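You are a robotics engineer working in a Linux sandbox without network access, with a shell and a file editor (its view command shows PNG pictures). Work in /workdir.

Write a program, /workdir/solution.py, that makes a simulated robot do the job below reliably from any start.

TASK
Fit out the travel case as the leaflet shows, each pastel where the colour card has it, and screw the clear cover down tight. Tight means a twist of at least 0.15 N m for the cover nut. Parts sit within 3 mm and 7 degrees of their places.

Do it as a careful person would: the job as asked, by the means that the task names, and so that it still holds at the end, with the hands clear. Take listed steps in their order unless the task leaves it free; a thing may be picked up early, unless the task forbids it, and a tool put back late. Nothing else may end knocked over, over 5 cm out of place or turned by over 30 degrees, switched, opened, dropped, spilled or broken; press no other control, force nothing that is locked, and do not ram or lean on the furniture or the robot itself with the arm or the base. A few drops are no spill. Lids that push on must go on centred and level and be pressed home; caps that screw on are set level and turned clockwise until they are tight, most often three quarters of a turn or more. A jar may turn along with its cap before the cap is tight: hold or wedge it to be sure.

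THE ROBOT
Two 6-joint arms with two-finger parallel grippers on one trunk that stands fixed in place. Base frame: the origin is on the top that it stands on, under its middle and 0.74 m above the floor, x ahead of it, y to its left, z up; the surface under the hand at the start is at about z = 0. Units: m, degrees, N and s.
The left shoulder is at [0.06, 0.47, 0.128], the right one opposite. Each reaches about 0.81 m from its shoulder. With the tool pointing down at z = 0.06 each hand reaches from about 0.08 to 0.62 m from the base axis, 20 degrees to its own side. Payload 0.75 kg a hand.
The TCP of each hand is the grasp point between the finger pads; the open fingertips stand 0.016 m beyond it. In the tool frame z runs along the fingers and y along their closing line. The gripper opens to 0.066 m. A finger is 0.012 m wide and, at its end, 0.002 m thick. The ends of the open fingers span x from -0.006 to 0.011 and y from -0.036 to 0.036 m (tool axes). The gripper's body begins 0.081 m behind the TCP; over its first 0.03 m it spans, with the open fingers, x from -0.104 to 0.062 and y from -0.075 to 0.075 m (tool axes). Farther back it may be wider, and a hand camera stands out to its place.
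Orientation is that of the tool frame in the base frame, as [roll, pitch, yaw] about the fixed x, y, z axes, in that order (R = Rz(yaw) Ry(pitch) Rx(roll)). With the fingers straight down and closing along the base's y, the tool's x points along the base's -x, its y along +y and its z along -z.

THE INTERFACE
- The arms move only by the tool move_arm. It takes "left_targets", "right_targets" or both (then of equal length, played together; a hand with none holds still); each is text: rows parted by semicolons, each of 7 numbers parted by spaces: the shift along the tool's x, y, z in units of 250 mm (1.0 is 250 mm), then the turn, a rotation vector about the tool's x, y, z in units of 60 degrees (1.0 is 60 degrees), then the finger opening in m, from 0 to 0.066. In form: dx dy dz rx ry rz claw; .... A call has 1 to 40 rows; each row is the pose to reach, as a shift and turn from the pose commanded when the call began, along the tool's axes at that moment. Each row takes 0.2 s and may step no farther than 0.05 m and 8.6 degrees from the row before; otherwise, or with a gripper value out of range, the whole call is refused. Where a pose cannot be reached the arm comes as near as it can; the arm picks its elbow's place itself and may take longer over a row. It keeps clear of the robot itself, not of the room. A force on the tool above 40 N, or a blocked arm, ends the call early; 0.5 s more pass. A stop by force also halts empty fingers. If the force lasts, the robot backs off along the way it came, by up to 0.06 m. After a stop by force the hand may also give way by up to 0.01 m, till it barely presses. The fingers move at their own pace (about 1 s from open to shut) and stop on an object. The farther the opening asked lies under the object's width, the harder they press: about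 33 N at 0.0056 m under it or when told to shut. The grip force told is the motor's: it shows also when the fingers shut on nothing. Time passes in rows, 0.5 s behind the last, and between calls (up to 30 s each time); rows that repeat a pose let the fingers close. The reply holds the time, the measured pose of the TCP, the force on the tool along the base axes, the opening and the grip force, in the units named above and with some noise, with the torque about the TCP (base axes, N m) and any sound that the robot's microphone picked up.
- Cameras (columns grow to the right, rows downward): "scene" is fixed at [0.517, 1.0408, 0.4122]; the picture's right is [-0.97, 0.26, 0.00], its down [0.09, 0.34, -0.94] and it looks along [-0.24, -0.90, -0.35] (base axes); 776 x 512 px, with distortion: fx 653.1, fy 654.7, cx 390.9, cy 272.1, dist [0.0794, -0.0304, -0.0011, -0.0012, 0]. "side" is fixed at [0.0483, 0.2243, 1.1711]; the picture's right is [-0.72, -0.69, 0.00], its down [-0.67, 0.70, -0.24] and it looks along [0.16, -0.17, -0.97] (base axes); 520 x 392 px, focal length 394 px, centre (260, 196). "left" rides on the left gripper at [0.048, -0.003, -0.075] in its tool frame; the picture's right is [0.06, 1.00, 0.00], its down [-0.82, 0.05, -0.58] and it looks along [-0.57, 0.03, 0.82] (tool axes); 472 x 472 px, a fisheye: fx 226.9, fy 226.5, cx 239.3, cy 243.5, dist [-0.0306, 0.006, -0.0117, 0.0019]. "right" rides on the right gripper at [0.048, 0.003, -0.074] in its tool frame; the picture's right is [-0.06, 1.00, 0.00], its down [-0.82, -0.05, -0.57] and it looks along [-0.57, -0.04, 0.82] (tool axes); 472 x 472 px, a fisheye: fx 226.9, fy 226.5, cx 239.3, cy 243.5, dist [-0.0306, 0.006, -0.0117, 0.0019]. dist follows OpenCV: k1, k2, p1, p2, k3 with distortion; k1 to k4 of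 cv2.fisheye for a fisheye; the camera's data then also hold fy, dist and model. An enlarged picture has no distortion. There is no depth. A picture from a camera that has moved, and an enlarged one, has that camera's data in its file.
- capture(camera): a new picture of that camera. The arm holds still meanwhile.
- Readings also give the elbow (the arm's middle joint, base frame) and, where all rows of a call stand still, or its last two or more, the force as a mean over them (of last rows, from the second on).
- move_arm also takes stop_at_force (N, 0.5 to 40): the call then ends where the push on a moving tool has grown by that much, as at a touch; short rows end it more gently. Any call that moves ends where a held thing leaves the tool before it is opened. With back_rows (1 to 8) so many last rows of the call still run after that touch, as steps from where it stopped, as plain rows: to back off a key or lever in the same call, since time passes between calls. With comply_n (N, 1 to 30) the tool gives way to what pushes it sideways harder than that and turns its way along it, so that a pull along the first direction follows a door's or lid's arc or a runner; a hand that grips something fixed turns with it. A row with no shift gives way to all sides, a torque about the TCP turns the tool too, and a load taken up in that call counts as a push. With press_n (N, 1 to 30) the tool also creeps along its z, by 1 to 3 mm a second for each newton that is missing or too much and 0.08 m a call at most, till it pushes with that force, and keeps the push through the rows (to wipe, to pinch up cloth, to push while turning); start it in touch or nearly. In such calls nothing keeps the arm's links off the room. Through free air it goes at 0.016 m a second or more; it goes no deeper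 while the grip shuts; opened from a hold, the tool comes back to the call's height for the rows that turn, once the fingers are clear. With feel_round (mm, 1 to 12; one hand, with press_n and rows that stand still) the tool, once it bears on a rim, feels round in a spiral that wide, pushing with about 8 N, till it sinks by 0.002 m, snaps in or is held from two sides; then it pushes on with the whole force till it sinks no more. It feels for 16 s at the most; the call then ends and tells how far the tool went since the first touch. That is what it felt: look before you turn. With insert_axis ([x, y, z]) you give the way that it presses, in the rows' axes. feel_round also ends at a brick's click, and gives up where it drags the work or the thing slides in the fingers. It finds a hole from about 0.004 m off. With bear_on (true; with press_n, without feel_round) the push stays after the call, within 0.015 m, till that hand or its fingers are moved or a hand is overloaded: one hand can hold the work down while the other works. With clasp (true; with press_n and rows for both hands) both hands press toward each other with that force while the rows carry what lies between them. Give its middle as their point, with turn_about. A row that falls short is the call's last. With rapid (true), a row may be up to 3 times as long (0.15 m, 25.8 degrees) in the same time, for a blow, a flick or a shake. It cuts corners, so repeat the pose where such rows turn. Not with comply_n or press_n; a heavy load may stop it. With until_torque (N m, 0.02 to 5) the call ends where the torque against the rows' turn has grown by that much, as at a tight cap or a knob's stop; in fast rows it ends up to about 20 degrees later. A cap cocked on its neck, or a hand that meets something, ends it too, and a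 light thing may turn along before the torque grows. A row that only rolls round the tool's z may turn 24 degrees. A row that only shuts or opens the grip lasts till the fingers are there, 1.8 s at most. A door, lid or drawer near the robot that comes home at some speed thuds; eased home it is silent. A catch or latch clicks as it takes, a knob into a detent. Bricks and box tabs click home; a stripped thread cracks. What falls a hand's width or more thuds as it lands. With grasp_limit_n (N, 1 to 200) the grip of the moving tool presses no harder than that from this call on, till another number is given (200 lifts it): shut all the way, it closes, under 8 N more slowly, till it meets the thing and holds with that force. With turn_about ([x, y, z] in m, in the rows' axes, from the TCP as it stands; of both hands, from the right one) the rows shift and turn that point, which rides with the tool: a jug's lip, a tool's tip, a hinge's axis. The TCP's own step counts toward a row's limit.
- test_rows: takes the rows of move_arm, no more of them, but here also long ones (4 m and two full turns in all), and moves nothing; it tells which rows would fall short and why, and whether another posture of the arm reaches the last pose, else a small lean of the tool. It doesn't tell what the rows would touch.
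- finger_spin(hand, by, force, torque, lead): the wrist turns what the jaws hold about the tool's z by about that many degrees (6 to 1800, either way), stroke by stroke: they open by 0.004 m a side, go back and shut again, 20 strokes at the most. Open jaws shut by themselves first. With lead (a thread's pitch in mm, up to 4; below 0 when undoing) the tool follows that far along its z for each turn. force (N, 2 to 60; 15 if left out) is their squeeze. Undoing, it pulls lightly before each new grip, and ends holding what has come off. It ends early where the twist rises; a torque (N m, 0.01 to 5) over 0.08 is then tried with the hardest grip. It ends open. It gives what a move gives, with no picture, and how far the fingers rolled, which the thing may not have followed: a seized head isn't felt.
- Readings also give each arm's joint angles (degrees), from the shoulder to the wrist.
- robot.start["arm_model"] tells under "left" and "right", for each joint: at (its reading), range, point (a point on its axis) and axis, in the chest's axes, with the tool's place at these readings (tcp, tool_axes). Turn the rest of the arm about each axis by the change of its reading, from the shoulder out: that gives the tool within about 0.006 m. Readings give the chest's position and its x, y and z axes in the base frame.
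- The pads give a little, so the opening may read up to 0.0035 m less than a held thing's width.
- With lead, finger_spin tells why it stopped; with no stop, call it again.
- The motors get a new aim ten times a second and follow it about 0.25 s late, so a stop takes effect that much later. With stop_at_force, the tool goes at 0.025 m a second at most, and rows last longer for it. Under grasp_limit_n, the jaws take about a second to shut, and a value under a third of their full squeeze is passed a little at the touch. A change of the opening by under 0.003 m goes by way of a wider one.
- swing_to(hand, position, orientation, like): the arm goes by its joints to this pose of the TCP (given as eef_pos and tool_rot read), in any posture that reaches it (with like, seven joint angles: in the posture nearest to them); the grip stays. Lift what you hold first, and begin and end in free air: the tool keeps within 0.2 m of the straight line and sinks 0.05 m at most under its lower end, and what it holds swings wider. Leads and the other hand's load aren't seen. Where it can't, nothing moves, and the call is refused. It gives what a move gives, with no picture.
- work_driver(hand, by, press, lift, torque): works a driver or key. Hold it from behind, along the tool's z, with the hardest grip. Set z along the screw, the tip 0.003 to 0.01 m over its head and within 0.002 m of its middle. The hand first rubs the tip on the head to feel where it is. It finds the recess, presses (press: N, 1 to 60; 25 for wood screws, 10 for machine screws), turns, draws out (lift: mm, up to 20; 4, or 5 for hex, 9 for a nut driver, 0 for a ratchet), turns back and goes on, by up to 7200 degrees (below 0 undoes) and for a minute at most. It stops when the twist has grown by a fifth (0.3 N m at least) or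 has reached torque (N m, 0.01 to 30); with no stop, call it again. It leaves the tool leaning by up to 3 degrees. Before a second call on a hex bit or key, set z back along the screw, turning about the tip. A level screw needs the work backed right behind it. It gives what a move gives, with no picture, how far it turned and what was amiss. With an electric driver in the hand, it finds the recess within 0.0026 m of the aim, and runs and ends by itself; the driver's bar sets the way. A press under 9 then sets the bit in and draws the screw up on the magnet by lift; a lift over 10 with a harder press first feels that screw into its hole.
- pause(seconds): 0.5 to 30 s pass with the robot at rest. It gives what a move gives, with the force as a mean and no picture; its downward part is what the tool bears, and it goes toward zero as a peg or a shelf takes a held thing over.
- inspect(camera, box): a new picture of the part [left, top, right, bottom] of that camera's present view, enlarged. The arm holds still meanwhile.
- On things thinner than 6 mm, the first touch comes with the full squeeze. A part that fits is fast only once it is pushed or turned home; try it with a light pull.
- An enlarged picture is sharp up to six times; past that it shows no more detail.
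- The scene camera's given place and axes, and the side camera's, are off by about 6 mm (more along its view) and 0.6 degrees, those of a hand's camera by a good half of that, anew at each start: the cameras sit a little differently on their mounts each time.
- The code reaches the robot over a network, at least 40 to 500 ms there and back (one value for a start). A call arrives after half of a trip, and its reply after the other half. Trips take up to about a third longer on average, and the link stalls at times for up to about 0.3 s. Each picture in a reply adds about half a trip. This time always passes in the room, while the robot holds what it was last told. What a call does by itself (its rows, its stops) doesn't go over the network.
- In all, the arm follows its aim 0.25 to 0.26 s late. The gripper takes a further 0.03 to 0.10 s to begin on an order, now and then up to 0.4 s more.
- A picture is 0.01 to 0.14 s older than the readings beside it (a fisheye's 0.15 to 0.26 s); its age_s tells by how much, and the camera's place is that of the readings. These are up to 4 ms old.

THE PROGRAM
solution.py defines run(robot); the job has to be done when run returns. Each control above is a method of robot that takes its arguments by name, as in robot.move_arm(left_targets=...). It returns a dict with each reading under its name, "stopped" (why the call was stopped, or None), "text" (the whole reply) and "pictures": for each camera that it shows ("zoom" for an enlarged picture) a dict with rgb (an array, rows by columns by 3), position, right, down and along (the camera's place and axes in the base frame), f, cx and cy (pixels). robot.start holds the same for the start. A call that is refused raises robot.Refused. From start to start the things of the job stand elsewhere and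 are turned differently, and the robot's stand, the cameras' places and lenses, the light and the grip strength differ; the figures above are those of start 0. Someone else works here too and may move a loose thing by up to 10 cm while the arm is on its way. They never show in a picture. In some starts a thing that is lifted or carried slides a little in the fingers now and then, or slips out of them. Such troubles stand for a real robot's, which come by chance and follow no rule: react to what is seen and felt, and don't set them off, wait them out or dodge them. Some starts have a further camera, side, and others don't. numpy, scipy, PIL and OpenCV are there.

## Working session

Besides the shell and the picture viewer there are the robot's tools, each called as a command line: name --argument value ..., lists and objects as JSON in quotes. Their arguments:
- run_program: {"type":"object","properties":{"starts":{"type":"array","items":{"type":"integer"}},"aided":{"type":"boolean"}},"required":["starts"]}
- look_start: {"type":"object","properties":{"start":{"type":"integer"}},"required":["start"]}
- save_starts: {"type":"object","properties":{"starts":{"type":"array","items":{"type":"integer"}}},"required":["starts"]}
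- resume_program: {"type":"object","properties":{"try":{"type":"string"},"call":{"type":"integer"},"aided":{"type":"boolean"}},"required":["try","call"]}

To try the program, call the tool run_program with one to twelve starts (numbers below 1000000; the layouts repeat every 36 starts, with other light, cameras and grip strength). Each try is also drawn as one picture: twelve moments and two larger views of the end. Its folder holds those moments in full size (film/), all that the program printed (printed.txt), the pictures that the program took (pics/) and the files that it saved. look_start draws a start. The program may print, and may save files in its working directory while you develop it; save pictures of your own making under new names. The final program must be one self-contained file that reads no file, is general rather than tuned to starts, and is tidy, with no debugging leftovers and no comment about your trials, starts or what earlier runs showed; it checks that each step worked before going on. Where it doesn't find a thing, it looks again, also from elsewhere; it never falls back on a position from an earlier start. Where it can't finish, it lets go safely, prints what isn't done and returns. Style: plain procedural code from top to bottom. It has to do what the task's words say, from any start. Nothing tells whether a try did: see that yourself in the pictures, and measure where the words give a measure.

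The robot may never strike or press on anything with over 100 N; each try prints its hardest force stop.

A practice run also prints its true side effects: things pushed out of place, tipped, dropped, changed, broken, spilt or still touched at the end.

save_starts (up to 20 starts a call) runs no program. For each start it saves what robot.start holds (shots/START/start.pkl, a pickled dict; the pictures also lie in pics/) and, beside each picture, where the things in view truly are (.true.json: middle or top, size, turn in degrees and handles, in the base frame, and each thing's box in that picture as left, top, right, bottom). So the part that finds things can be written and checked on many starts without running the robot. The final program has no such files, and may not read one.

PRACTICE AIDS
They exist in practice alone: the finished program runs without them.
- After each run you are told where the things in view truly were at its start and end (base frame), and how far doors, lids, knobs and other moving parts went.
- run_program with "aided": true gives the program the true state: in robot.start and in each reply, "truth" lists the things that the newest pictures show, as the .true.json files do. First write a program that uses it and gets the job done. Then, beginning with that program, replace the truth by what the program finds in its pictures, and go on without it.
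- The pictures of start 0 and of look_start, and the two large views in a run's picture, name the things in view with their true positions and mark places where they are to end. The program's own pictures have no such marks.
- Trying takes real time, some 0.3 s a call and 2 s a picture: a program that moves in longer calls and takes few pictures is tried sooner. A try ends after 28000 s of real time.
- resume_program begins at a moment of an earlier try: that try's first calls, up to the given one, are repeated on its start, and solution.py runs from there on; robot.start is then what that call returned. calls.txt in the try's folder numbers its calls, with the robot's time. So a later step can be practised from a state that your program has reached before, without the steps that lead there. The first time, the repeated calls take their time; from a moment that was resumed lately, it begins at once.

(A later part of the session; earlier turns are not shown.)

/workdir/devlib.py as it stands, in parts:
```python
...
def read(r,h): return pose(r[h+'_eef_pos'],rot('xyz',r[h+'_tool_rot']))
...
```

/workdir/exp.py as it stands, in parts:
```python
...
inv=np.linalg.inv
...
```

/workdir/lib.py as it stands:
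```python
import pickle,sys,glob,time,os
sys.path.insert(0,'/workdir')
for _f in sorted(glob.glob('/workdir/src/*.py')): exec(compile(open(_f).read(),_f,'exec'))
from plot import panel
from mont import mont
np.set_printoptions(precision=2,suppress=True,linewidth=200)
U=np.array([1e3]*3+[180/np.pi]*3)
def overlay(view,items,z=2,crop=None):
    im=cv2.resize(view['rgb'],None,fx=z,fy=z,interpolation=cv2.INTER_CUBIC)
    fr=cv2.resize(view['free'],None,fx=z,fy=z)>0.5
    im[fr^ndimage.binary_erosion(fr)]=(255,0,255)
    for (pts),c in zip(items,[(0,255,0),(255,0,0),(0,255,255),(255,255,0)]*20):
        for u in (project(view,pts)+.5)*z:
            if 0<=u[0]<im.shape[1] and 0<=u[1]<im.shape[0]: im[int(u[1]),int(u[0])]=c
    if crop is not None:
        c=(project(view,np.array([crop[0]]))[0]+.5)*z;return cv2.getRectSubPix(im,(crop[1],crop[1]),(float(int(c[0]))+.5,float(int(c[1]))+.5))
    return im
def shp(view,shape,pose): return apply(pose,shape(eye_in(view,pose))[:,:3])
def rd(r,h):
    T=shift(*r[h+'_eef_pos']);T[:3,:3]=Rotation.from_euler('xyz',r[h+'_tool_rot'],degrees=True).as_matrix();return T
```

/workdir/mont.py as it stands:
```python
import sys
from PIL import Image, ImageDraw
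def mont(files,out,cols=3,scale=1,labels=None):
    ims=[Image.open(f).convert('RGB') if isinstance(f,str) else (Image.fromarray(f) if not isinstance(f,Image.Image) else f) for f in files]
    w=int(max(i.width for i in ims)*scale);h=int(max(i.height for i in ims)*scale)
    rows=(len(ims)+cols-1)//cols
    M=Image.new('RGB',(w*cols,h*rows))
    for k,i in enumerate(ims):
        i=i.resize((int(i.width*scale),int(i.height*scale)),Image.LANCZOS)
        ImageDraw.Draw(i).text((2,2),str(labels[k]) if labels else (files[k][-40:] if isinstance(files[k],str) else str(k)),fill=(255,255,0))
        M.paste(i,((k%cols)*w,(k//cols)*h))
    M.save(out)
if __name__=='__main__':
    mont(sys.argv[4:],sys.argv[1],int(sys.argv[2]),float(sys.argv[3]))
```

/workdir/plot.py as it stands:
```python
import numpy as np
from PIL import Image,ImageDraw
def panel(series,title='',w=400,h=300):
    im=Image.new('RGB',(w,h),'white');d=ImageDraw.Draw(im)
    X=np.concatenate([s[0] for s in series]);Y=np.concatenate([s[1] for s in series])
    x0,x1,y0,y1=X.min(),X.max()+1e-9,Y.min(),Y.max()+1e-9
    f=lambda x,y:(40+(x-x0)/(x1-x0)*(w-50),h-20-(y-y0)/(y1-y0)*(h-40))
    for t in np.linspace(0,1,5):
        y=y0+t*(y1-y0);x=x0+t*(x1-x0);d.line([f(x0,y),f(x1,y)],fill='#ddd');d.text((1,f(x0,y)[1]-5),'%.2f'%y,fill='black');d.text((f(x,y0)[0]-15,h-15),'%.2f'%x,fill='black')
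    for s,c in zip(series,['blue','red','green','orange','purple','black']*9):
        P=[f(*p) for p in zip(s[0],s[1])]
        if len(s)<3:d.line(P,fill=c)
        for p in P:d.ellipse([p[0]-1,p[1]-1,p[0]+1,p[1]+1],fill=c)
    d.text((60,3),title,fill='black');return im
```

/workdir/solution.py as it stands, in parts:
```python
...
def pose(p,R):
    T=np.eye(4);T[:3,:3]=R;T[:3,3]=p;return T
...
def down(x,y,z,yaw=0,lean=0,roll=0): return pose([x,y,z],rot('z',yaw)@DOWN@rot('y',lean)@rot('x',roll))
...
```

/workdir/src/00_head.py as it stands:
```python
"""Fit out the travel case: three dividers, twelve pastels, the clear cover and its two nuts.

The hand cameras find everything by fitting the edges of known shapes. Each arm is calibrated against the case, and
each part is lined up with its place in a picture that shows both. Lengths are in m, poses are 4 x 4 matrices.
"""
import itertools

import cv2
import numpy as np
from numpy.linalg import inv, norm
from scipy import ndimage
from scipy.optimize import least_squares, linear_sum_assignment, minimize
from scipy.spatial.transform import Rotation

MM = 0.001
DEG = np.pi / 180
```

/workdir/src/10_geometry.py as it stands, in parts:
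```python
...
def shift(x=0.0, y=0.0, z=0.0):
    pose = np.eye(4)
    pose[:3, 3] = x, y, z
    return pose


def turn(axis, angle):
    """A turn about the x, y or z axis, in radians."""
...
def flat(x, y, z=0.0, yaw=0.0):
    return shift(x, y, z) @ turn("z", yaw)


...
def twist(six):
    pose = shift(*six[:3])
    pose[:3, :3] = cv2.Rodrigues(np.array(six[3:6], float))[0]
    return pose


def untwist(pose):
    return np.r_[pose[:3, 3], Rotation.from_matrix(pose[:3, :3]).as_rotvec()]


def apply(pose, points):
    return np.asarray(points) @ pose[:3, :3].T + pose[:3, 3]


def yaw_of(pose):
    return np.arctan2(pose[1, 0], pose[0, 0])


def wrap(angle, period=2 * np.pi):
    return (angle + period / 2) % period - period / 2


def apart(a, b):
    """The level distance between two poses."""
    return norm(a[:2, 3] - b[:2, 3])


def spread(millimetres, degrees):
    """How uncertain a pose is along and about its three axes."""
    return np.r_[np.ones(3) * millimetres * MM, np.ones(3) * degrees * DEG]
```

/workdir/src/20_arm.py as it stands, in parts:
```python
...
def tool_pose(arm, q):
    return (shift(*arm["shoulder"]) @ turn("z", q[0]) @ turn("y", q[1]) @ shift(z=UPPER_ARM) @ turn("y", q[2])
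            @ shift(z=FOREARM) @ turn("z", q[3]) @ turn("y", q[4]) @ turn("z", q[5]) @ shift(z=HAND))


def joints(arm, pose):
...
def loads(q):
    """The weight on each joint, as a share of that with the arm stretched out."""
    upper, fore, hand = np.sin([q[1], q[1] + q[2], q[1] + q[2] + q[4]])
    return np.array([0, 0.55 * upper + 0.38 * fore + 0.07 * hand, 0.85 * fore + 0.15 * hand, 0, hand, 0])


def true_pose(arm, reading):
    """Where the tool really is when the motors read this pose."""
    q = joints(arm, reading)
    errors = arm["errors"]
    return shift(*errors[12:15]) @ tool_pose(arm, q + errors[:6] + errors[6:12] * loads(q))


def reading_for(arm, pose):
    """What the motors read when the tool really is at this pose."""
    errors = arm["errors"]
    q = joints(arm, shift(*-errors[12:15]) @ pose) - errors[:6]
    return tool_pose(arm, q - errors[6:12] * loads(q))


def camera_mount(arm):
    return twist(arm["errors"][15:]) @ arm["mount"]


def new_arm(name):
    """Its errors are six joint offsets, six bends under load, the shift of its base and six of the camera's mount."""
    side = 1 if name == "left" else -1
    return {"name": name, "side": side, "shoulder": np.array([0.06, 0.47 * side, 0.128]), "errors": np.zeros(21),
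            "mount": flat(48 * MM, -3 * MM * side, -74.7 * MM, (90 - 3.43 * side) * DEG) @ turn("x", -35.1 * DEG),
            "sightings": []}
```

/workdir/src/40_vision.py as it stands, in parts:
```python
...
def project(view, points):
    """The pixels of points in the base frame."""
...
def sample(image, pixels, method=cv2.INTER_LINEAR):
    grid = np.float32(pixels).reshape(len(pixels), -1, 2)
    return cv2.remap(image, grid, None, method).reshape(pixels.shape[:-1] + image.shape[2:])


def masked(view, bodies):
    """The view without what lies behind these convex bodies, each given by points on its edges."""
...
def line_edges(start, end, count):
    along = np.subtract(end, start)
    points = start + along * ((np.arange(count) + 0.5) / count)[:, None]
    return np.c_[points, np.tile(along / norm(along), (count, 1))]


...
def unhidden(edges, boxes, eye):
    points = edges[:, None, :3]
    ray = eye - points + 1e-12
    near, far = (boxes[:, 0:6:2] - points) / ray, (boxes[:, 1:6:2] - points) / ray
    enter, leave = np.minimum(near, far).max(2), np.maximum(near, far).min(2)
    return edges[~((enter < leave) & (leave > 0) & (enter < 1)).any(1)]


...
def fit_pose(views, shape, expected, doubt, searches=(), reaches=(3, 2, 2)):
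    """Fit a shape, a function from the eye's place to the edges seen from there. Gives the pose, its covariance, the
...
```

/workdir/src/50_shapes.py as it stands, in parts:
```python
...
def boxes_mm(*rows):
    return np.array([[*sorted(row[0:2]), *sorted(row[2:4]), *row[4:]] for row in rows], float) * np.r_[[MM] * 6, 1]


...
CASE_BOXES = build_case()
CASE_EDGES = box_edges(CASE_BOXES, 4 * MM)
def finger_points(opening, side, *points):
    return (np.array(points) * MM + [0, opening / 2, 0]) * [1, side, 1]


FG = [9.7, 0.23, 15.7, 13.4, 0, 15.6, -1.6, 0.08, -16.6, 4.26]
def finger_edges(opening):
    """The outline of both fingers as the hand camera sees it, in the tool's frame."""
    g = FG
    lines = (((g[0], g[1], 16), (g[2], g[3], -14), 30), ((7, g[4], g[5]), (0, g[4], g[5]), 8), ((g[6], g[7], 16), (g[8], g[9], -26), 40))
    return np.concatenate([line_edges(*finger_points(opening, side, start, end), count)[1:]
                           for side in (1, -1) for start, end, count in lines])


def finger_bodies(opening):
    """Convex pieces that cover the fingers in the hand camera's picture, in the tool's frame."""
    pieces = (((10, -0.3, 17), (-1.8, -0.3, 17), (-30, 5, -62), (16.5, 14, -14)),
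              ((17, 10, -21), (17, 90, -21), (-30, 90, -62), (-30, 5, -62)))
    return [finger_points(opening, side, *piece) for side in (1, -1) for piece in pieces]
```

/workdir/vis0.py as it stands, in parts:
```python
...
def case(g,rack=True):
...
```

View /workdir/v/a.png

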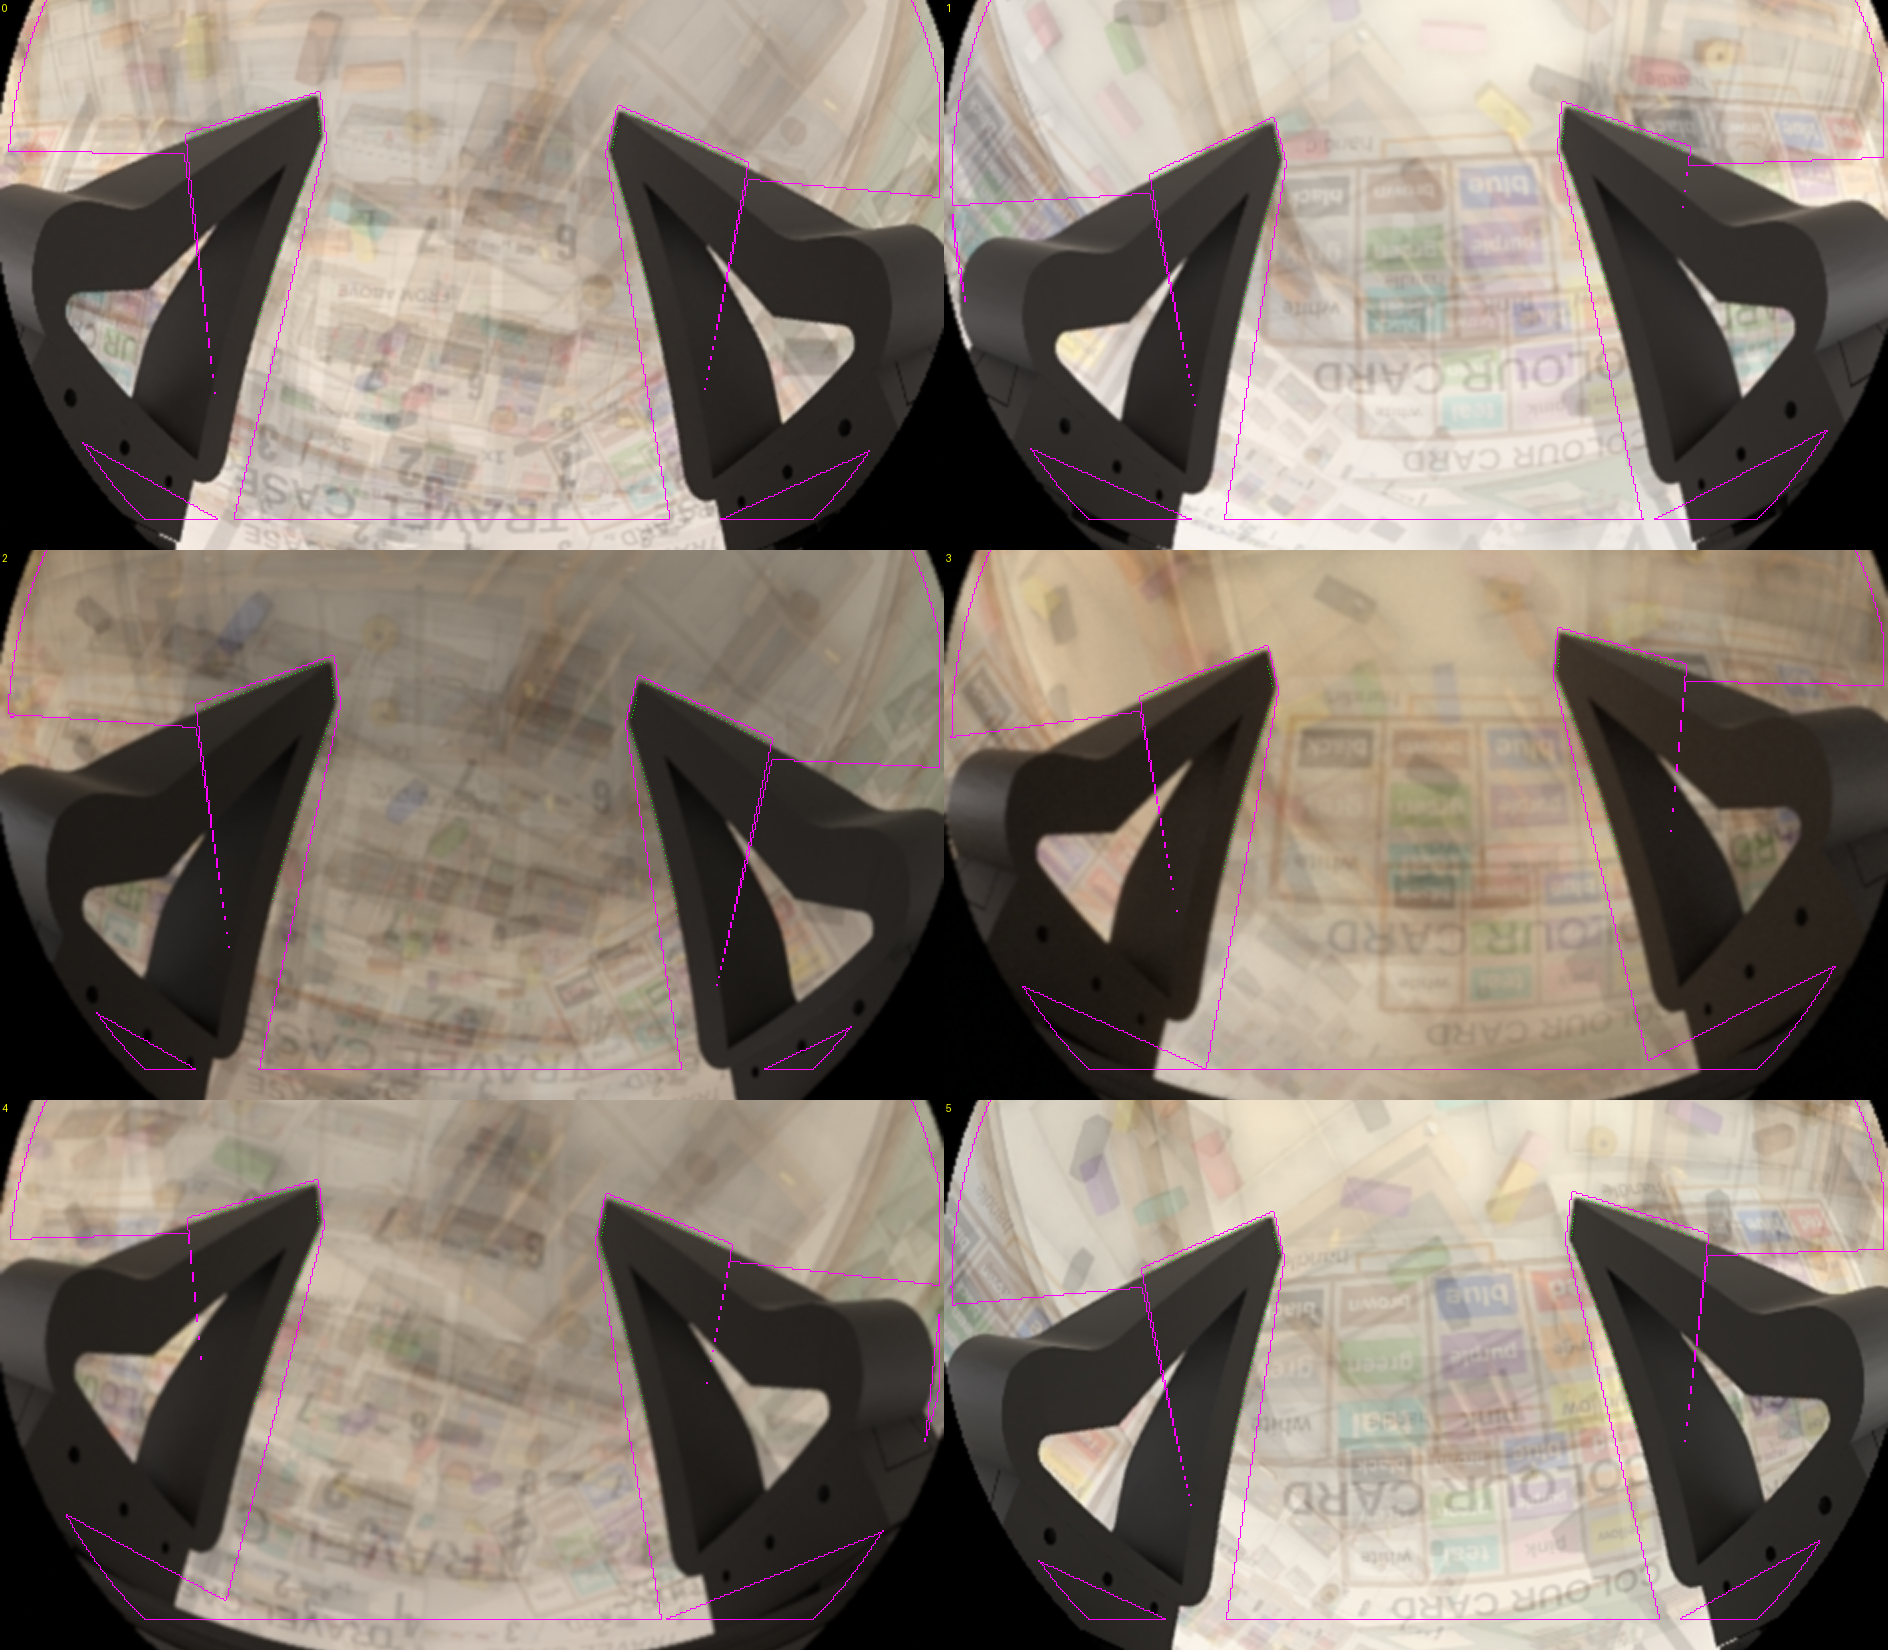

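```bash
cd /workdir && python3 - <<'E'
s=open('src/50_shapes.py').read()
s=s.replace('[9.7, 0.23, 15.7, 13.4, 0, 15.6, -1.6, 0.08, -16.6, 4.26]','[8.37, 0.23, 14.39, 13.4, 0, 17.22, -2.75, 0.08, -17.78, 4.26]')
s=s.replace('''(((10, -0.3, 17), (-1.8, -0.3, 17), (-30, 5, -62), (16.5, 14, -14)),
              ((17, 10, -21), (17, 90, -21), (-30, 90, -62), (-30, 5, -62)))''','''(((8.4, 0, 17.5), (-3, 0, 17.5), (-30, 6, -62), (16, 16, -20), (-30, 40, -62)),
              ((17, 9, -25), (17, 120, -25), (-30, 120, -90), (-30, 6, -90)))''')
s+='''

def case_shape(world):
    """The case's edges, less those behind the parts that are already in it."""
    boxes = np.concatenate([CASE_BOXES, boxes_mm((-105, -68.6, -62, 62, 0, 22, 0)), *world["fitted"].values()])
    return lambda eye: unhidden(CASE_EDGES, boxes, eye)
'''
open('src/50_shapes.py','w').write(s)
E
cat > src/55_calibration.py <<'E'
# ---------------------------------------------------------------- views and calibration

def posed(view):
    """The view with its camera placed by the arm's present calibration, and with the fingers masked."""
    arm = view["arm"]
    tool = true_pose(arm, view["reading"])
    view = {**view, "tool": tool, "camera": tool @ camera_mount(arm) @ view["aim"], "free": view["field"]}
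    return masked(view, [apply(tool, body) for body in finger_bodies(view["opening"])])


def new_view(arm, picture, aim=np.eye(4)):
    rgb = np.ascontiguousarray(picture["rgb"])
    rows, columns = np.indices(rgb.shape[:2])
    field = np.pad(np.ones_like(rows)[1:-1, 1:-1], 1) > 0
    if picture.get("model") == "fisheye":
        field &= (np.hypot(columns - picture["cx"], rows - picture["cy"]) < 1.04 * picture["f"]) & (rows < 0.87 * len(rgb))
    return posed({**picture, "rgb": rgb, "image": cv2.GaussianBlur(np.float32(rgb), (0, 0), 0.6), "field": field,
                  "arm": arm, "reading": arm["reading"], "opening": arm["width"], "aim": aim})


def from_above(view, xs, ys, z):
    """The picture laid out on a level grid (rows along x, columns along y), and where it shows the grid."""
    points = np.stack(np.broadcast_arrays(xs[:, None], ys[None], z), -1)
    pixels = project(view, points)
    return sample(view["image"], pixels), sample(view["free"], pixels) > 2


def calibrate_mount(arm, views):
    """Find where the camera sits on the hand, from the outline of the open fingers."""
    view = {**views[0], "image": np.mean([view["image"] for view in views], 0), "camera": arm["mount"], "free": views[0]["field"]}
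    fit = fit_pose([masked(view, [])], lambda eye: finger_edges(view["opening"]), np.eye(4), spread(4, 0.4), (30, 8))
    arm["mount"] = inv(fit["pose"]) @ arm["mount"]


def rough_case(view):
    """How well, and at which pose, the view shows something as dark and as large as the case."""
    step = 5 * MM
    xs, ys = np.arange(0, 0.75, step), np.arange(-0.5, 0.6, step)
    image, seen = from_above(view, xs, ys, 20 * MM)
    blue, seen = image[..., 2], np.float32(seen)
    dark = np.float32(np.clip(5 - 9 * blue / np.percentile(blue[seen > 0], 60), -1, 1)) * seen
    grid = np.stack(np.meshgrid(*[np.arange(-40, 41) * step] * 2, [0], indexing="ij"), -1)[:, :, 0]
    found = []
    for yaw in np.arange(-30, 31, 3) * DEG:
        outside = (abs(apply(turn("z", -yaw), grid)) - [0.074, 0.153, 1]).max(2)
        template = np.float32((outside < 0.025) * np.where(outside < 0, 1, -1.5))
        score = cv2.filter2D(dark, -1, template, borderType=cv2.BORDER_CONSTANT) / abs(template).sum()
        i, j = np.unravel_index(score.argmax(), score.shape)
        found.append((score[i, j], flat(xs[i], ys[j], 0, yaw)))
    return max(found, key=lambda entry: entry[0])


def sight_case(world, view, expected, doubt, searches):
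    """The pose at which the view shows the case, or None. A sighting is kept for the calibration."""
    fit = fit_pose([view], case_shape(world), expected, doubt, searches)
    DBG.append((view, fit))
    if fit["count"] < 150 or fit["share"] < 0.4:
        return None
    weight = np.linalg.cholesky(inv(16 * fit["covariance"] + np.diag(spread(0.3, 0.06) ** 2))).T
    view["arm"]["sightings"].append((view["reading"], inv(view["camera"] @ inv(view["aim"])) @ fit["pose"], weight))
    return fit["pose"]
DBG = []


def calibrate(world):
    """Fit the errors of both arms and the pose of the case to all sightings."""
    arms = world["arms"]
    usual = np.r_[np.array([0.7, 0.7, 0.7, 1.5, 1.5, 3, 0, 0.4, 0.6, 0, 0.5, 0]) * DEG, spread(0.7, 0)[:3], spread(MS, 0.25)]

    def misfit(values):
        world["case"] = flat(values[0], values[1], 0, values[2])
        parts = [values[3:]]
        for arm, errors in zip(arms, values[3:].reshape(2, -1)):
            arm["errors"] = errors * usual
            parts += [weight @ untwist(inv(world["case"]) @ true_pose(arm, reading) @ camera_mount(arm) @ seen)
                      for reading, seen, weight in arm["sightings"]]
        return np.concatenate(parts)

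    first = np.r_[world["case"][:2, 3], yaw_of(world["case"]), np.ravel([arm["errors"] / (usual + 1e-12) for arm in arms])]
    misfit(least_squares(misfit, first, loss="soft_l1", f_scale=2, x_scale="jac", max_nfev=30, ftol=1e-4).x)
MS = np.array([.3, .2, .4])
E
cat > t1.py <<'E'
from lib import *
import lib
FI=pickle.load(open('FI.pkl','rb'))
W={}
for s in (1,2,8,15,18,31,34,9):
    t=time.time();world=dict(arms=[new_arm('left'),new_arm('right')],fitted={});AV=[]
    for arm in world['arms']:
        V=[]
        for p,r,o in FI[s,arm['name']][:24 if s<3 else 12]:
            arm['reading']=r;arm['width']=o;V.append(new_view(arm,p))
        calibrate_mount(arm,V);V=[posed(v) for v in V];AV+=V
        o=[]
        for v in V:
            sc,T=rough_case(v);DBG.clear()
            if sc>.3:
                c=sight_case(world,v,T,spread(10,2),(16,6));f=DBG[-1][1];o.append('%.2f/%.2f'%(sc,f['share']))
                if c is not None: world['case']=c
            else:o.append('%.2f'%sc)
        print(s,arm['name'],*o[:12])
    calibrate(world)
    for arm in world['arms']:arm['sightings']=[]
    DBG.clear()
    for v in AV: sight_case(world,posed(v),world['case'],spread(2,.5),(5,))
    print(*['%d/%.2f'%(f['count'],f['share']) for v,f in DBG][:24])
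    calibrate(world)
    for arm in world['arms']:
        E=np.array([untwist(inv(world["case"]) @ true_pose(arm, r) @ camera_mount(arm) @ seen)*U for r,seen,w in arm['sightings']]);e=arm['errors']
        print(' ',len(E),np.sqrt((E**2).mean(0)),e[:6]/DEG,e[[7,8,10]]/DEG,e[12:15]*1e3,e[15:]*U)
    print(untwist(world['case'])*U,time.time()-t);W[s]=world
pickle.dump(W,open('W.pkl','wb'))
E
python3 t1.py
```

```text
1 left 0.62/0.82 0.64/0.83 0.65/0.84 0.55/0.87 0.76/0.84 0.60/0.87 0.51/0.83 0.41/0.77 0.79/0.89 0.71/0.78 0.51/0.67 0.65/0.83
1 right 0.65/0.87 0.53/0.89 0.55/0.79 0.65/0.85 0.52/0.95 0.74/0.88 0.66/0.91 0.44/0.82 0.73/0.84 0.59/0.86 0.52/0.89 0.68/0.88
1224/0.82 1125/0.83 1101/0.84 1013/0.88 1496/0.85 1029/0.86 949/0.83 812/0.77 1354/0.89 1369/0.78 906/0.80 1000/0.82 1366/0.79 1001/0.80 854/0.86 882/0.83 1244/0.78 1389/0.80 966/0.86 912/0.86 1303/0.81 1373/0.84 1285/0.85 903/0.87
  24 [0.21 0.33 0.3  0.08 0.13 0.05] [ 0.49  0.12 -0.23 -1.08  1.13  0.17] [-0.14 -0.29  0.09] [0.05 0.26 0.47] [ 0.88  0.01 -0.31 -0.06  0.06  0.  ]
  24 [0.37 0.5  0.48 0.15 0.19 0.07] [ 0.38 -0.02  0.26 -0.92 -0.12 -1.56] [ 0.07 -0.29  0.39] [-0.05 -0.26  0.67] [ 0.58  0.08 -0.39 -0.05  0.21 -0.01]
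[384.37  99.74   0.     0.     0.     0.13] 22.691625356674194
2 left 0.66/0.90 0.62/0.92 0.68/0.93 0.56/0.91 0.72/0.90 0.64/0.93 0.47/0.88 0.68/0.88 0.57/0.91 0.53/0.87 0.62/0.94 0.70/0.86
2 right 0.56/0.83 0.79/0.76 0.44/0.83 0.63/0.85 0.69/0.82 0.64/0.82 0.66/0.80 0.62/0.82 0.62/0.79 0.67/0.76 0.45/0.85 0.73/0.81
1267/0.90 1071/0.93 1121/0.93 1003/0.91 1340/0.91 1092/0.93 793/0.88 1279/0.88 934/0.90 929/0.88 935/0.94 1360/0.86 976/0.89 1007/0.93 919/0.86 872/0.90 1284/0.89 1233/0.87 1068/0.86 1356/0.84 958/0.93 990/0.93 802/0.93 815/0.90
  24 [0.24 0.25 0.26 0.07 0.21 0.07] [-0.01  0.06 -0.25 -0.99 -0.35 -2.54] [-0.03 -0.27  0.19] [-0.04  0.86  0.06] [ 0.26  0.07 -0.09  0.12 -0.02 -0.02]
  24 [0.33 0.51 0.46 0.1  0.16 0.07] [-0.82 -0.35  0.22  1.19  0.51 -3.07] [ 0.05 -0.01  0.16] [ 0.04 -0.86  0.47] [ 0.88  0.11 -0.22 -0.04  0.02 -0.02]
[385.96  -2.75   0.     0.     0.    -0.38] 25.559955835342407
8 left 0.53/0.86 0.48/0.80 0.84/0.83 0.62/0.85 0.76/0.89 0.47/0.87 0.55/0.86 0.71/0.83 0.51/0.84 0.68/0.84 0.57/0.90 0.45/0.88
8 right 0.28 0.19 0.72/0.84 0.43/0.89 0.73/0.87 0.55/0.78 0.50/0.87 0.77/0.85 0.47/0.91 0.72/0.86 0.59/0.90 0.42/0.47
946/0.86 668/0.89 1501/0.84 1048/0.85 1328/0.89 717/0.87 978/0.86 1384/0.83 830/0.84 1394/0.84 1033/0.90 826/0.88 468/0.86 191/0.91 1328/0.84 779/0.90 1214/0.87 782/0.78 855/0.86 1409/0.85 911/0.91 1410/0.86 1019/0.90 860/0.87
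  12 [0.3  0.42 0.33 0.18 0.27 0.1 ] [-0.68  0.06 -0.2   2.13  0.62  1.3 ] [-0.18 -0.13  0.32] [-0.04 -0.13 -0.07] [ 0.66  0.07 -0.16  0.33  0.11  0.01]
  12 [0.41 0.23 0.32 0.2  0.23 0.11] [-0.12 -0.04 -0.03  0.38 -0.04 -2.79] [-0.2   0.12  0.25] [0.04 0.13 0.36] [ 0.63  0.06 -0.22 -0.08  0.14 -0.02]
[384.47 100.97   0.     0.     0.    -0.01] 13.642109394073486
15 left 0.62/0.88 0.47/0.89 0.85/0.88 0.65/0.86 0.71/0.92 0.36/0.37 0.55/0.94 0.76/0.87 0.55/0.86 0.76/0.84 0.59/0.94 0.43/0.90
15 right 0.19 0.18 0.62/0.86 0.56/0.93 0.81/0.90 0.56/0.80 0.57/0.93 0.76/0.87 0.46/0.90 0.68/0.89 0.62/0.93 0.42/0.48
1191/0.89 819/0.89 1501/0.88 1121/0.86 1233/0.92 635/0.90 1047/0.94 1402/0.87 1004/0.86 1436/0.85 1003/0.94 836/0.90 135/1.00 17/1.00 1078/0.86 1107/0.93 1275/0.90 877/0.80 941/0.93 1380/0.87 883/0.89 1396/0.89 1076/0.93 766/0.91
  12 [0.27 0.44 0.55 0.14 0.22 0.09] [ 1.35 -0.15  0.02 -1.67  0.72  0.33] [-0.07 -0.32  0.2 ] [ 0.13  0.51 -0.1 ] [ 0.56  0.13 -0.    0.12  0.06  0.  ]
  10 [0.44 0.38 0.21 0.15 0.08 0.07] [ 2.04  0.49 -0.26 -3.7  -2.67  2.03] [-0.19 -0.39  0.24] [-0.13 -0.51 -0.26] [ 0.6   0.01 -0.07 -0.17 -0.07  0.01]
[389.17 103.6    0.     0.     0.     0.69] 13.454449653625488
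18 left 0.69/0.88 0.49/0.62 0.86/0.84 0.67/0.84 0.69/0.90 0.40/0.88 0.57/0.90 0.77/0.80 0.55/0.83 0.78/0.85 0.59/0.89 0.47/0.88
18 right 0.25 0.18 0.71/0.84 0.43/0.87 0.74/0.85 0.62/0.72 0.54/0.87 0.80/0.78 0.46/0.79 0.75/0.83 0.62/0.88 0.42/0.49
1162/0.88 719/0.88 1501/0.84 1127/0.85 1316/0.91 732/0.87 1049/0.90 1422/0.80 1033/0.83 1373/0.85 995/0.89 839/0.88 299/0.81 107/0.81 1215/0.84 799/0.87 1247/0.85 986/0.72 832/0.87 1409/0.77 857/0.79 1407/0.83 1017/0.89 815/0.82
  12 [0.25 0.54 0.64 0.1  0.19 0.07] [ 0.26 -0.12 -0.07 -0.66 -0.1  -0.49] [-0.05 -0.05  0.08] [0.02 0.26 0.14] [ 0.85  0.01 -0.21  0.17 -0.04 -0.  ]
  11 [0.49 0.24 0.36 0.16 0.17 0.11] [ 0.05  0.01 -0.33 -0.13  0.16  1.32] [-0.02 -0.05  0.34] [-0.02 -0.26  0.21] [ 0.83  0.06 -0.21 -0.15 -0.04  0.01]
[386.33  99.97   0.     0.     0.     0.01] 12.328745603561401
31 left 0.68/0.85 0.37/0.65 0.77/0.76 0.73/0.81 0.69/0.89 0.52/0.89 0.59/0.87 0.75/0.84 0.54/0.68 0.77/0.84 0.63/0.89 0.46/0.85
31 right 0.17 0.17 0.37/0.79 0.62/0.88 0.67/0.92 0.73/0.80 0.51/0.89 0.68/0.87 0.41/0.85 0.65/0.87 0.61/0.93 0.37/0.88
1145/0.85 664/0.67 1649/0.74 1357/0.82 1209/0.89 832/0.89 1020/0.87 1394/0.84 983/0.78 1400/0.83 1016/0.89 841/0.86 13/1.00 0/0.00 496/0.90 923/0.87 1166/0.92 1305/0.80 774/0.88 1442/0.87 790/0.85 1391/0.87 976/0.93 584/0.88
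  12 [1.88 0.35 0.48 0.15 0.25 0.08] [-0.04 -0.12 -0.06 -1.28 -0.93 -1.26] [ 0.07 -0.19  0.31] [ 0.02 -0.48  0.55] [ 0.7   0.04 -0.4   0.12  0.15 -0.01]
  10 [0.52 0.49 0.54 0.16 0.35 0.09] [ 0.37  0.12 -0.03 -2.74  1.41  2.53] [-0.29 -0.22  0.07] [-0.02  0.48 -0.  ] [ 0.63 -0.   -0.08 -0.06 -0.06  0.02]
[336.56 146.05   0.     0.     0.    -0.44] 11.617872953414917
34 left 0.67/0.89 0.35/0.65 0.78/0.82 0.71/0.84 0.82/0.90 0.52/0.88 0.55/0.92 0.69/0.85 0.53/0.87 0.70/0.83 0.54/0.92 0.48/0.88
34 right 0.19 0.15 0.48/0.60 0.65/0.89 0.71/0.84 0.70/0.73 0.57/0.89 0.72/0.73 0.45/0.69 0.70/0.81 0.59/0.87 0.43/0.44
1051/0.89 497/0.72 1589/0.81 1277/0.84 1423/0.90 851/0.88 958/0.92 1395/0.84 911/0.87 1397/0.83 1044/0.92 841/0.87 85/0.87 0/0.00 802/0.90 1136/0.88 1271/0.85 1176/0.73 992/0.89 1414/0.73 875/0.76 1358/0.81 1039/0.88 815/0.88
  12 [1.54 0.27 0.46 0.16 0.29 0.12] [-0.12 -0.21  0.32  0.9   0.7   2.33] [ 0.17 -0.09  0.38] [ 0.02 -0.48  0.79] [ 0.7   0.07 -0.41  0.23  0.13  0.01]
  10 [0.5  0.36 0.42 0.2  0.28 0.12] [ 0.46 -0.08 -0.17 -1.04  0.63  2.48] [-0.13 -0.05  0.31] [-0.02  0.48  0.27] [ 0.83  0.06 -0.16  0.02  0.14  0.01]
[332.33 100.81   0.     0.     0.     0.19] 11.420567512512207
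9 left 0.48/0.89 0.23 0.79/0.86 0.76/0.84 0.80/0.90 0.52/0.88 0.59/0.89 0.74/0.83 0.52/0.71 0.74/0.85 0.63/0.91 0.45/0.87
9 right 0.28 0.18 0.61/0.92 0.52/0.93 0.72/0.91 0.57/0.63 0.50/0.91 0.77/0.90 0.46/0.93 0.73/0.89 0.57/0.95 0.44/0.91
708/0.89 345/0.54 1477/0.85 1428/0.84 1388/0.90 805/0.88 1040/0.89 1380/0.83 940/0.77 1370/0.85 1018/0.91 841/0.88 346/0.92 121/0.70 1181/0.92 1107/0.91 1332/0.91 1077/0.89 926/0.91 1457/0.90 859/0.93 1398/0.89 1005/0.95 845/0.91
  12 [1.57 0.36 0.39 0.13 0.16 0.1 ] [-0.62 -0.04 -0.27 -0.28 -1.41 -6.25] [ 0.01 -0.25  0.36] [-0.1   0.55 -0.2 ] [ 0.63  0.11 -0.07  0.14  0.04 -0.03]
  11 [0.33 0.44 0.24 0.15 0.14 0.05] [-1.74 -0.16  0.17  2.3   1.64 -2.04] [-0.12 -0.03  0.31] [ 0.1  -0.55  0.2 ] [ 0.56  0.03 -0.22 -0.19 -0.01 -0.01]
[337.49  96.49   0.     0.     0.    -0.87] 12.964091300964355
```

```bash
cd /workdir && cat > t2.py <<'E'
from lib import *
import lib
W=pickle.load(open('W.pkl','rb'));lib.MS=np.array([3,3,3.]);D=[]
res=lambda w,arm,r,seen:untwist(inv(w["case"]) @ true_pose(arm, r) @ camera_mount(arm) @ seen)*U
for s,w in W.items():
    for arm in w['arms']: arm['sightings']=[x for x in arm['sightings'] if norm(res(w,arm,*x[:2])[:3])<2.5]
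    calibrate(w)
    for arm in w['arms']:
        print(s,arm['errors'][15:]*U,arm['errors'][14]*1e3)
        for r,seen,wt in arm['sightings']:
            T=w['case']@inv(seen)@inv(camera_mount(arm));q=joints(arm,r);P=true_pose(arm,r)
            D.append([*q/DEG,*wrap(joints(arm,T)-joints(arm,P))/DEG,*(turn('z',-q[0])[:3,:3]@(T-P)[:3,3]*1e3),*(turn('z',-q[0])[:3,:3]@untwist(T@inv(P))[3:]/DEG)])
D=np.array(D);ln=D[:,1]+D[:,2]+D[:,4]
print(D[:,12:].std(0))
mont([panel([(D[:,5],D[:,12+j],0)],'vs q6 %d'%j,450,300) for j in range(6)]+[panel([(ln,D[:,12+j],0)],'vs lean %d'%j,450,300) for j in (0,2,4)]+[panel([(D[:,3],D[:,15],0)],'rx vs q4',450,300),panel([(D[:,1],D[:,14],0)],'z vs q2',450,300),panel([(D[:,0],D[:,14],0)],'z vs q1',450,300)],'v/a.png',4)
E
python3 t2.py
```

```text
1 [ 1.15  0.09 -1.88 -0.04  0.03  0.  ] 0.038885393536672454
1 [ 1.2   0.37 -2.68 -0.03  0.08 -0.01] 0.24582145160546745
2 [ 0.56  0.3  -0.69  0.15 -0.08 -0.02] -0.03327358862421955
2 [ 1.33  0.31 -1.7  -0.02 -0.1  -0.02] 0.1623378350464014
8 [ 0.96  0.21 -1.13  0.38  0.04  0.01] -0.24411435290542596
8 [ 0.88  0.1  -1.76 -0.06  0.08 -0.02] 0.16282943005400924
15 [ 0.82  0.32  0.01  0.17 -0.01  0.  ] -0.023820620004670223
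15 [ 0.87  0.01 -0.63 -0.18 -0.14  0.01] -0.268678895082843
18 [ 1.15  0.05 -1.33  0.18 -0.11 -0.  ] -0.07786275327265992
18 [ 1.15  0.11 -1.76 -0.15 -0.11  0.01] 0.030551264342027238
31 [ 1.01  0.08 -2.51  0.12  0.07 -0.01] 0.08592130868985501
31 [ 0.94 -0.03 -0.76 -0.09 -0.14  0.02] -0.014131012364682281
34 [ 0.97  0.17 -2.59  0.25  0.06  0.01] 0.2580178114293622
34 [ 1.17  0.11 -1.37  0.02  0.06  0.02] 0.13924651795268864
9 [ 0.92  0.27 -0.58  0.18 -0.04 -0.03] -0.17268032804178274
9 [ 0.78  0.02 -1.64 -0.19 -0.06 -0.01] -0.01682882113074142
[0.54 0.52 0.7  0.17 0.13 0.08]
```

View /workdir/v/a.png

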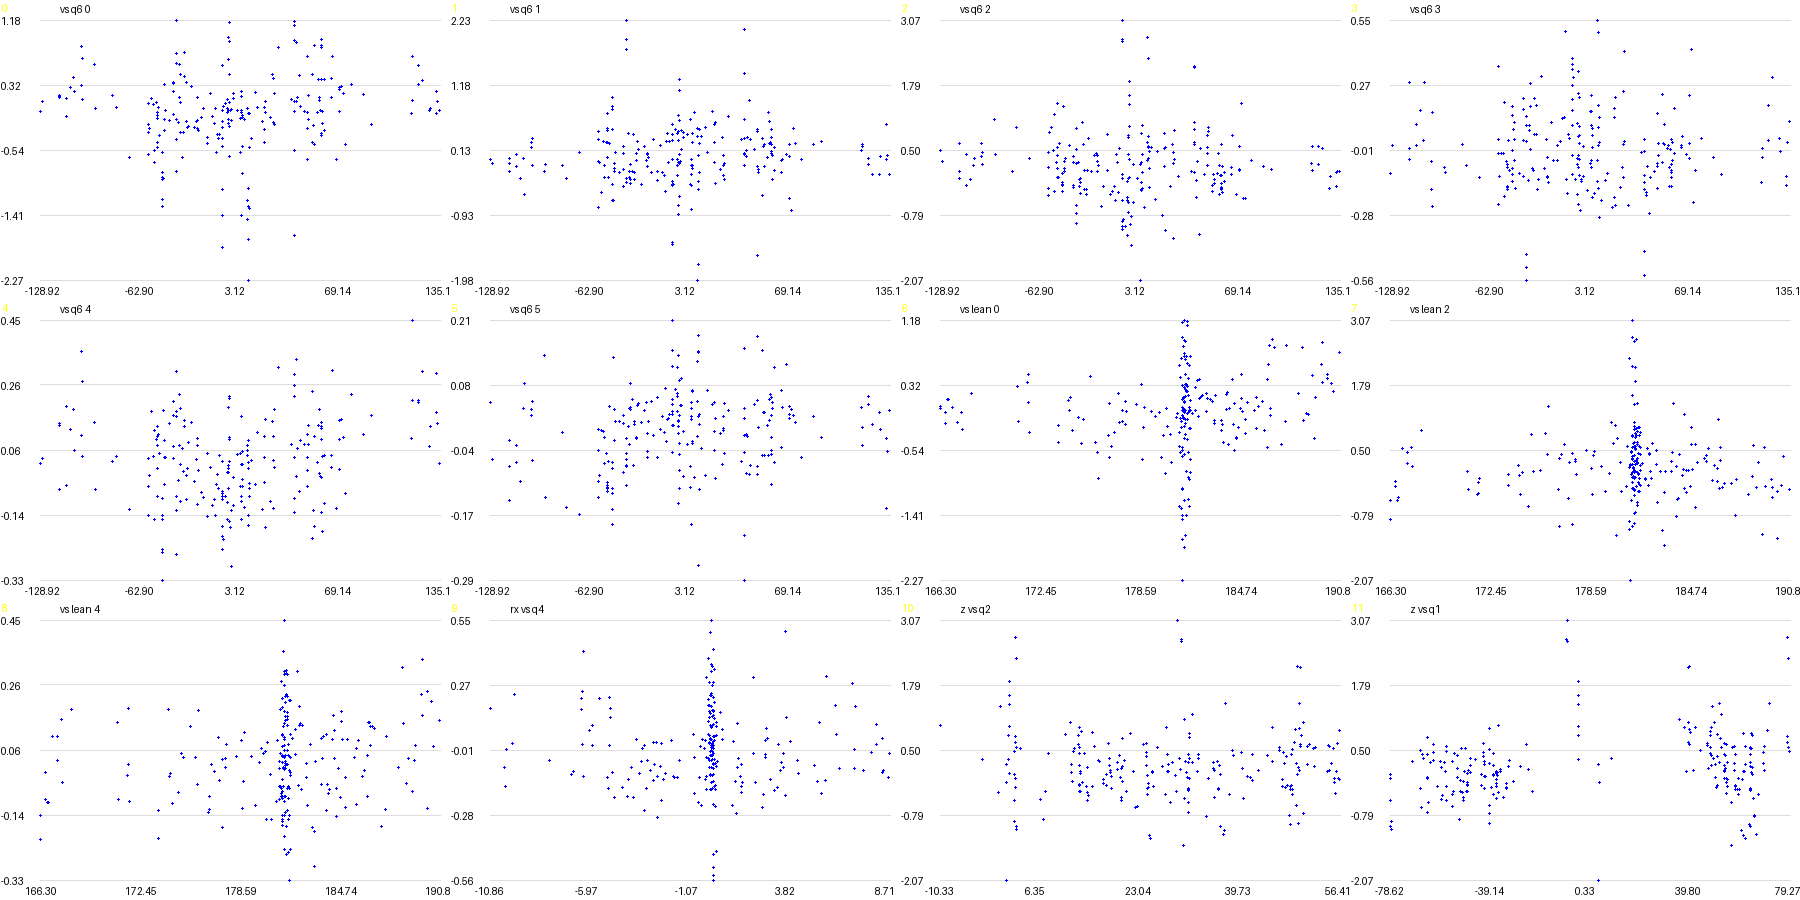

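```bash
cd /workdir && python3 - <<'E'
s=open('src/50_shapes.py').read()
a=s.index('FG = ');b=s.index('def finger_bodies')
s=s[:a]+'''def finger_edges(opening):
    """The outline of both fingers as the hand camera sees it, in the tool's frame."""
    lines = (((9.37, 0.23, 14.6), (15.4, 13.4, -15.4), 30), ((8, 0, 15.8), (0, 0, 15.8), 8),
             ((-1.75, 0.08, 14.6), (-16.8, 4.26, -27.4), 40))
    return np.concatenate([line_edges(*finger_points(opening, side, start, end), count)[1:]
                           for side in (1, -1) for start, end, count in lines])


'''+s[b:]
s=s.replace('((8.4, 0, 17.5), (-3, 0, 17.5), (-30, 6, -62), (16, 16, -20), (-30, 40, -62))','((9.4, 0, 16), (-2, 0, 16), (-29, 6, -63), (17, 16, -21), (-29, 40, -63))').replace('((17, 9, -25), (17, 120, -25)','((18, 9, -26), (18, 120, -26)')
open('src/50_shapes.py','w').write(s)
s=open('src/55_calibration.py').read()
s=s.replace('spread(MS, 0.25)','spread([0.25, 0.15, 0.4], 0.25)').replace('MS = np.array([.3, .2, .4])\n','')
open('src/55_calibration.py','w').write(s)
E
cat > src/30_motion.py <<'E'
# ---------------------------------------------------------------- moving

OPEN = 0.066
SAG = np.array([0, 1.65, 0.65, 0, 0, 0]) * DEG
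STICTION = np.array([0.24, 0.5, 0.15, 0.05, 0.03, 0.25]) * DEG


def note(arm, reply):
    name = arm["name"]
    arm["reading"] = shift(*reply[name + "_eef_pos"])
    arm["reading"][:3, :3] = Rotation.from_euler("xyz", reply[name + "_tool_rot"], degrees=True).as_matrix()
    arm["width"] = reply[name + "_grip_width"]
    arm["push"] = reply.get(name + "_mean force", reply[name + "_force"])[2]
    return reply


def tool_of(arm):
    return true_pose(arm, arm["reading"])


def send(arm, commands, **options):
    """Play commanded poses. After an early stop the command is known only roughly, till the arm is synchronised."""
    for first in range(0, len(commands), 40):
        part = commands[first:first + 40]
        rows = [[*untwist(inv(arm["command"]) @ pose) / spread(250, 60), arm["opening"]] for pose in part]
        targets = {arm["name"] + "_targets": ";".join(" ".join(f"{value:.6f}" for value in row) for row in rows)}
        reply = note(arm, arm["robot"].move_arm(**targets, **options))
        arm["command"] = part[-1]
        if reply["stopped"]:
            arm["command"], arm["in step"] = command_for(arm, tool_of(arm)), False
            raise Trouble(reply["stopped"])
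    return reply


def command_for(arm, pose):
    """The command that brings the tool down to this pose."""
    q = joints(arm, reading_for(arm, pose))
    return tool_pose(arm, q - SAG * loads(q) + STICTION * [0, 1, 1, 0, 0, 0])


def swing(arm, pose):
    """Give the arm an absolute command, which the rows that follow build on."""
    command = command_for(arm, pose)
    angles = Rotation.from_matrix(command[:3, :3]).as_euler("xyz", degrees=True)
    reply = note(arm, arm["robot"].swing_to(hand=arm["name"], position=command[:3, 3].tolist(), orientation=angles.tolist()))
    arm["command"], arm["in step"] = command, not reply["stopped"]


def paced(path, step, degrees=7.0):
    """Poses along a path, a function on 0 to 1, that lie at most a step apart."""
    for count in itertools.count(1):
        poses = [path(k / count) for k in range(count + 1)]
        moves = (untwist(inv(a) @ b) for a, b in zip(poses, poses[1:]))
        if all(norm(move[:3]) <= step and norm(move[3:]) <= degrees * DEG for move in moves):
            return poses[1:]


def straight(start, end, step):
    move = untwist(inv(start) @ end)
    return paced(lambda share: start @ twist(move * share), step)


def by_joints(arm, start, end, step):
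    first, last = joints(arm, start), joints(arm, end)
    return paced(lambda share: tool_pose(arm, first + (last - first) * share), step)


def glide(arm, pose, step=0.012):
    command = command_for(arm, pose)
    send(arm, straight(arm["command"], command, step) + [command] * 2)


def nudge(arm, move, yaw=0.0):
    """Shift and turn the tool by a little, with a command that first takes up the stiction of each joint."""
    command, q = arm["command"], joints(arm, arm["reading"])
    lag, sag = q - joints(arm, command), SAG * loads(q)
    least, most = np.minimum(lag, sag - STICTION), np.maximum(lag, sag + STICTION)
    for _ in range(80):
        aim = joints(arm, command)
        reached = tool_pose(arm, np.clip(q, aim + least, aim + most))
        command = shift(*0.4 * (move - (reached - arm["reading"])[:3, 3])) @ command
        if yaw is not None:
            command = command @ turn("z", -0.4 * (yaw - yaw_of(reached @ inv(arm["reading"]))))
    send(arm, straight(arm["command"], command, 4 * MM) + [command] * 2)
E
cat >> src/00_head.py <<'E'


class Trouble(Exception):
    """A step did not work as planned."""
E
cat > exp.py <<'E'
import pickle
def run(robot):
    out=[];rng=np.random.default_rng(1)
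    arms=[new_arm('left'),new_arm('right')]
    for a in arms[::-1]:
        a.update(robot=robot,opening=.03);note(a,robot.start);swing(a,down(.33,.45*a['side'],.22))
    a=arms[0]
    for k in range(16):
        T=down(rng.uniform(.3,.41),rng.uniform(.04,.25),.07,rng.choice([0,-90*DEG]))
        c=command_for(a,shift(rng.uniform(-.1,0),rng.uniform(0,.1),.06)@T@turn('z',rng.uniform(-.5,.5)));send(a,by_joints(a,a['command'],c,.04))
        glide(a,shift(z=.03)@T);glide(a,T);o=[]
        for i in range(13):
            if i>5:T=shift(z=-.0015)@T
            P=tool_of(a);e=yaw_of(T@inv(P))
            nudge(a,(T-P)[:3,3],e if k%2 else None)
            P=tool_of(a);q=joints(a,P);o.append([*(turn('z',-q[0])[:3,:3]@(P-T)[:3,3]*1e3),*(turn('z',-q[0])[:3,:3]@untwist(P@inv(T))[3:]/DEG),a['push'],*(q-joints(a,a['command']))/DEG,*q/DEG])
        out.append(o)
    pickle.dump(np.array(out),open('out.pkl','wb'))
E
cat src/*.py exp.py > solution.py
```

```text
(no output)
```

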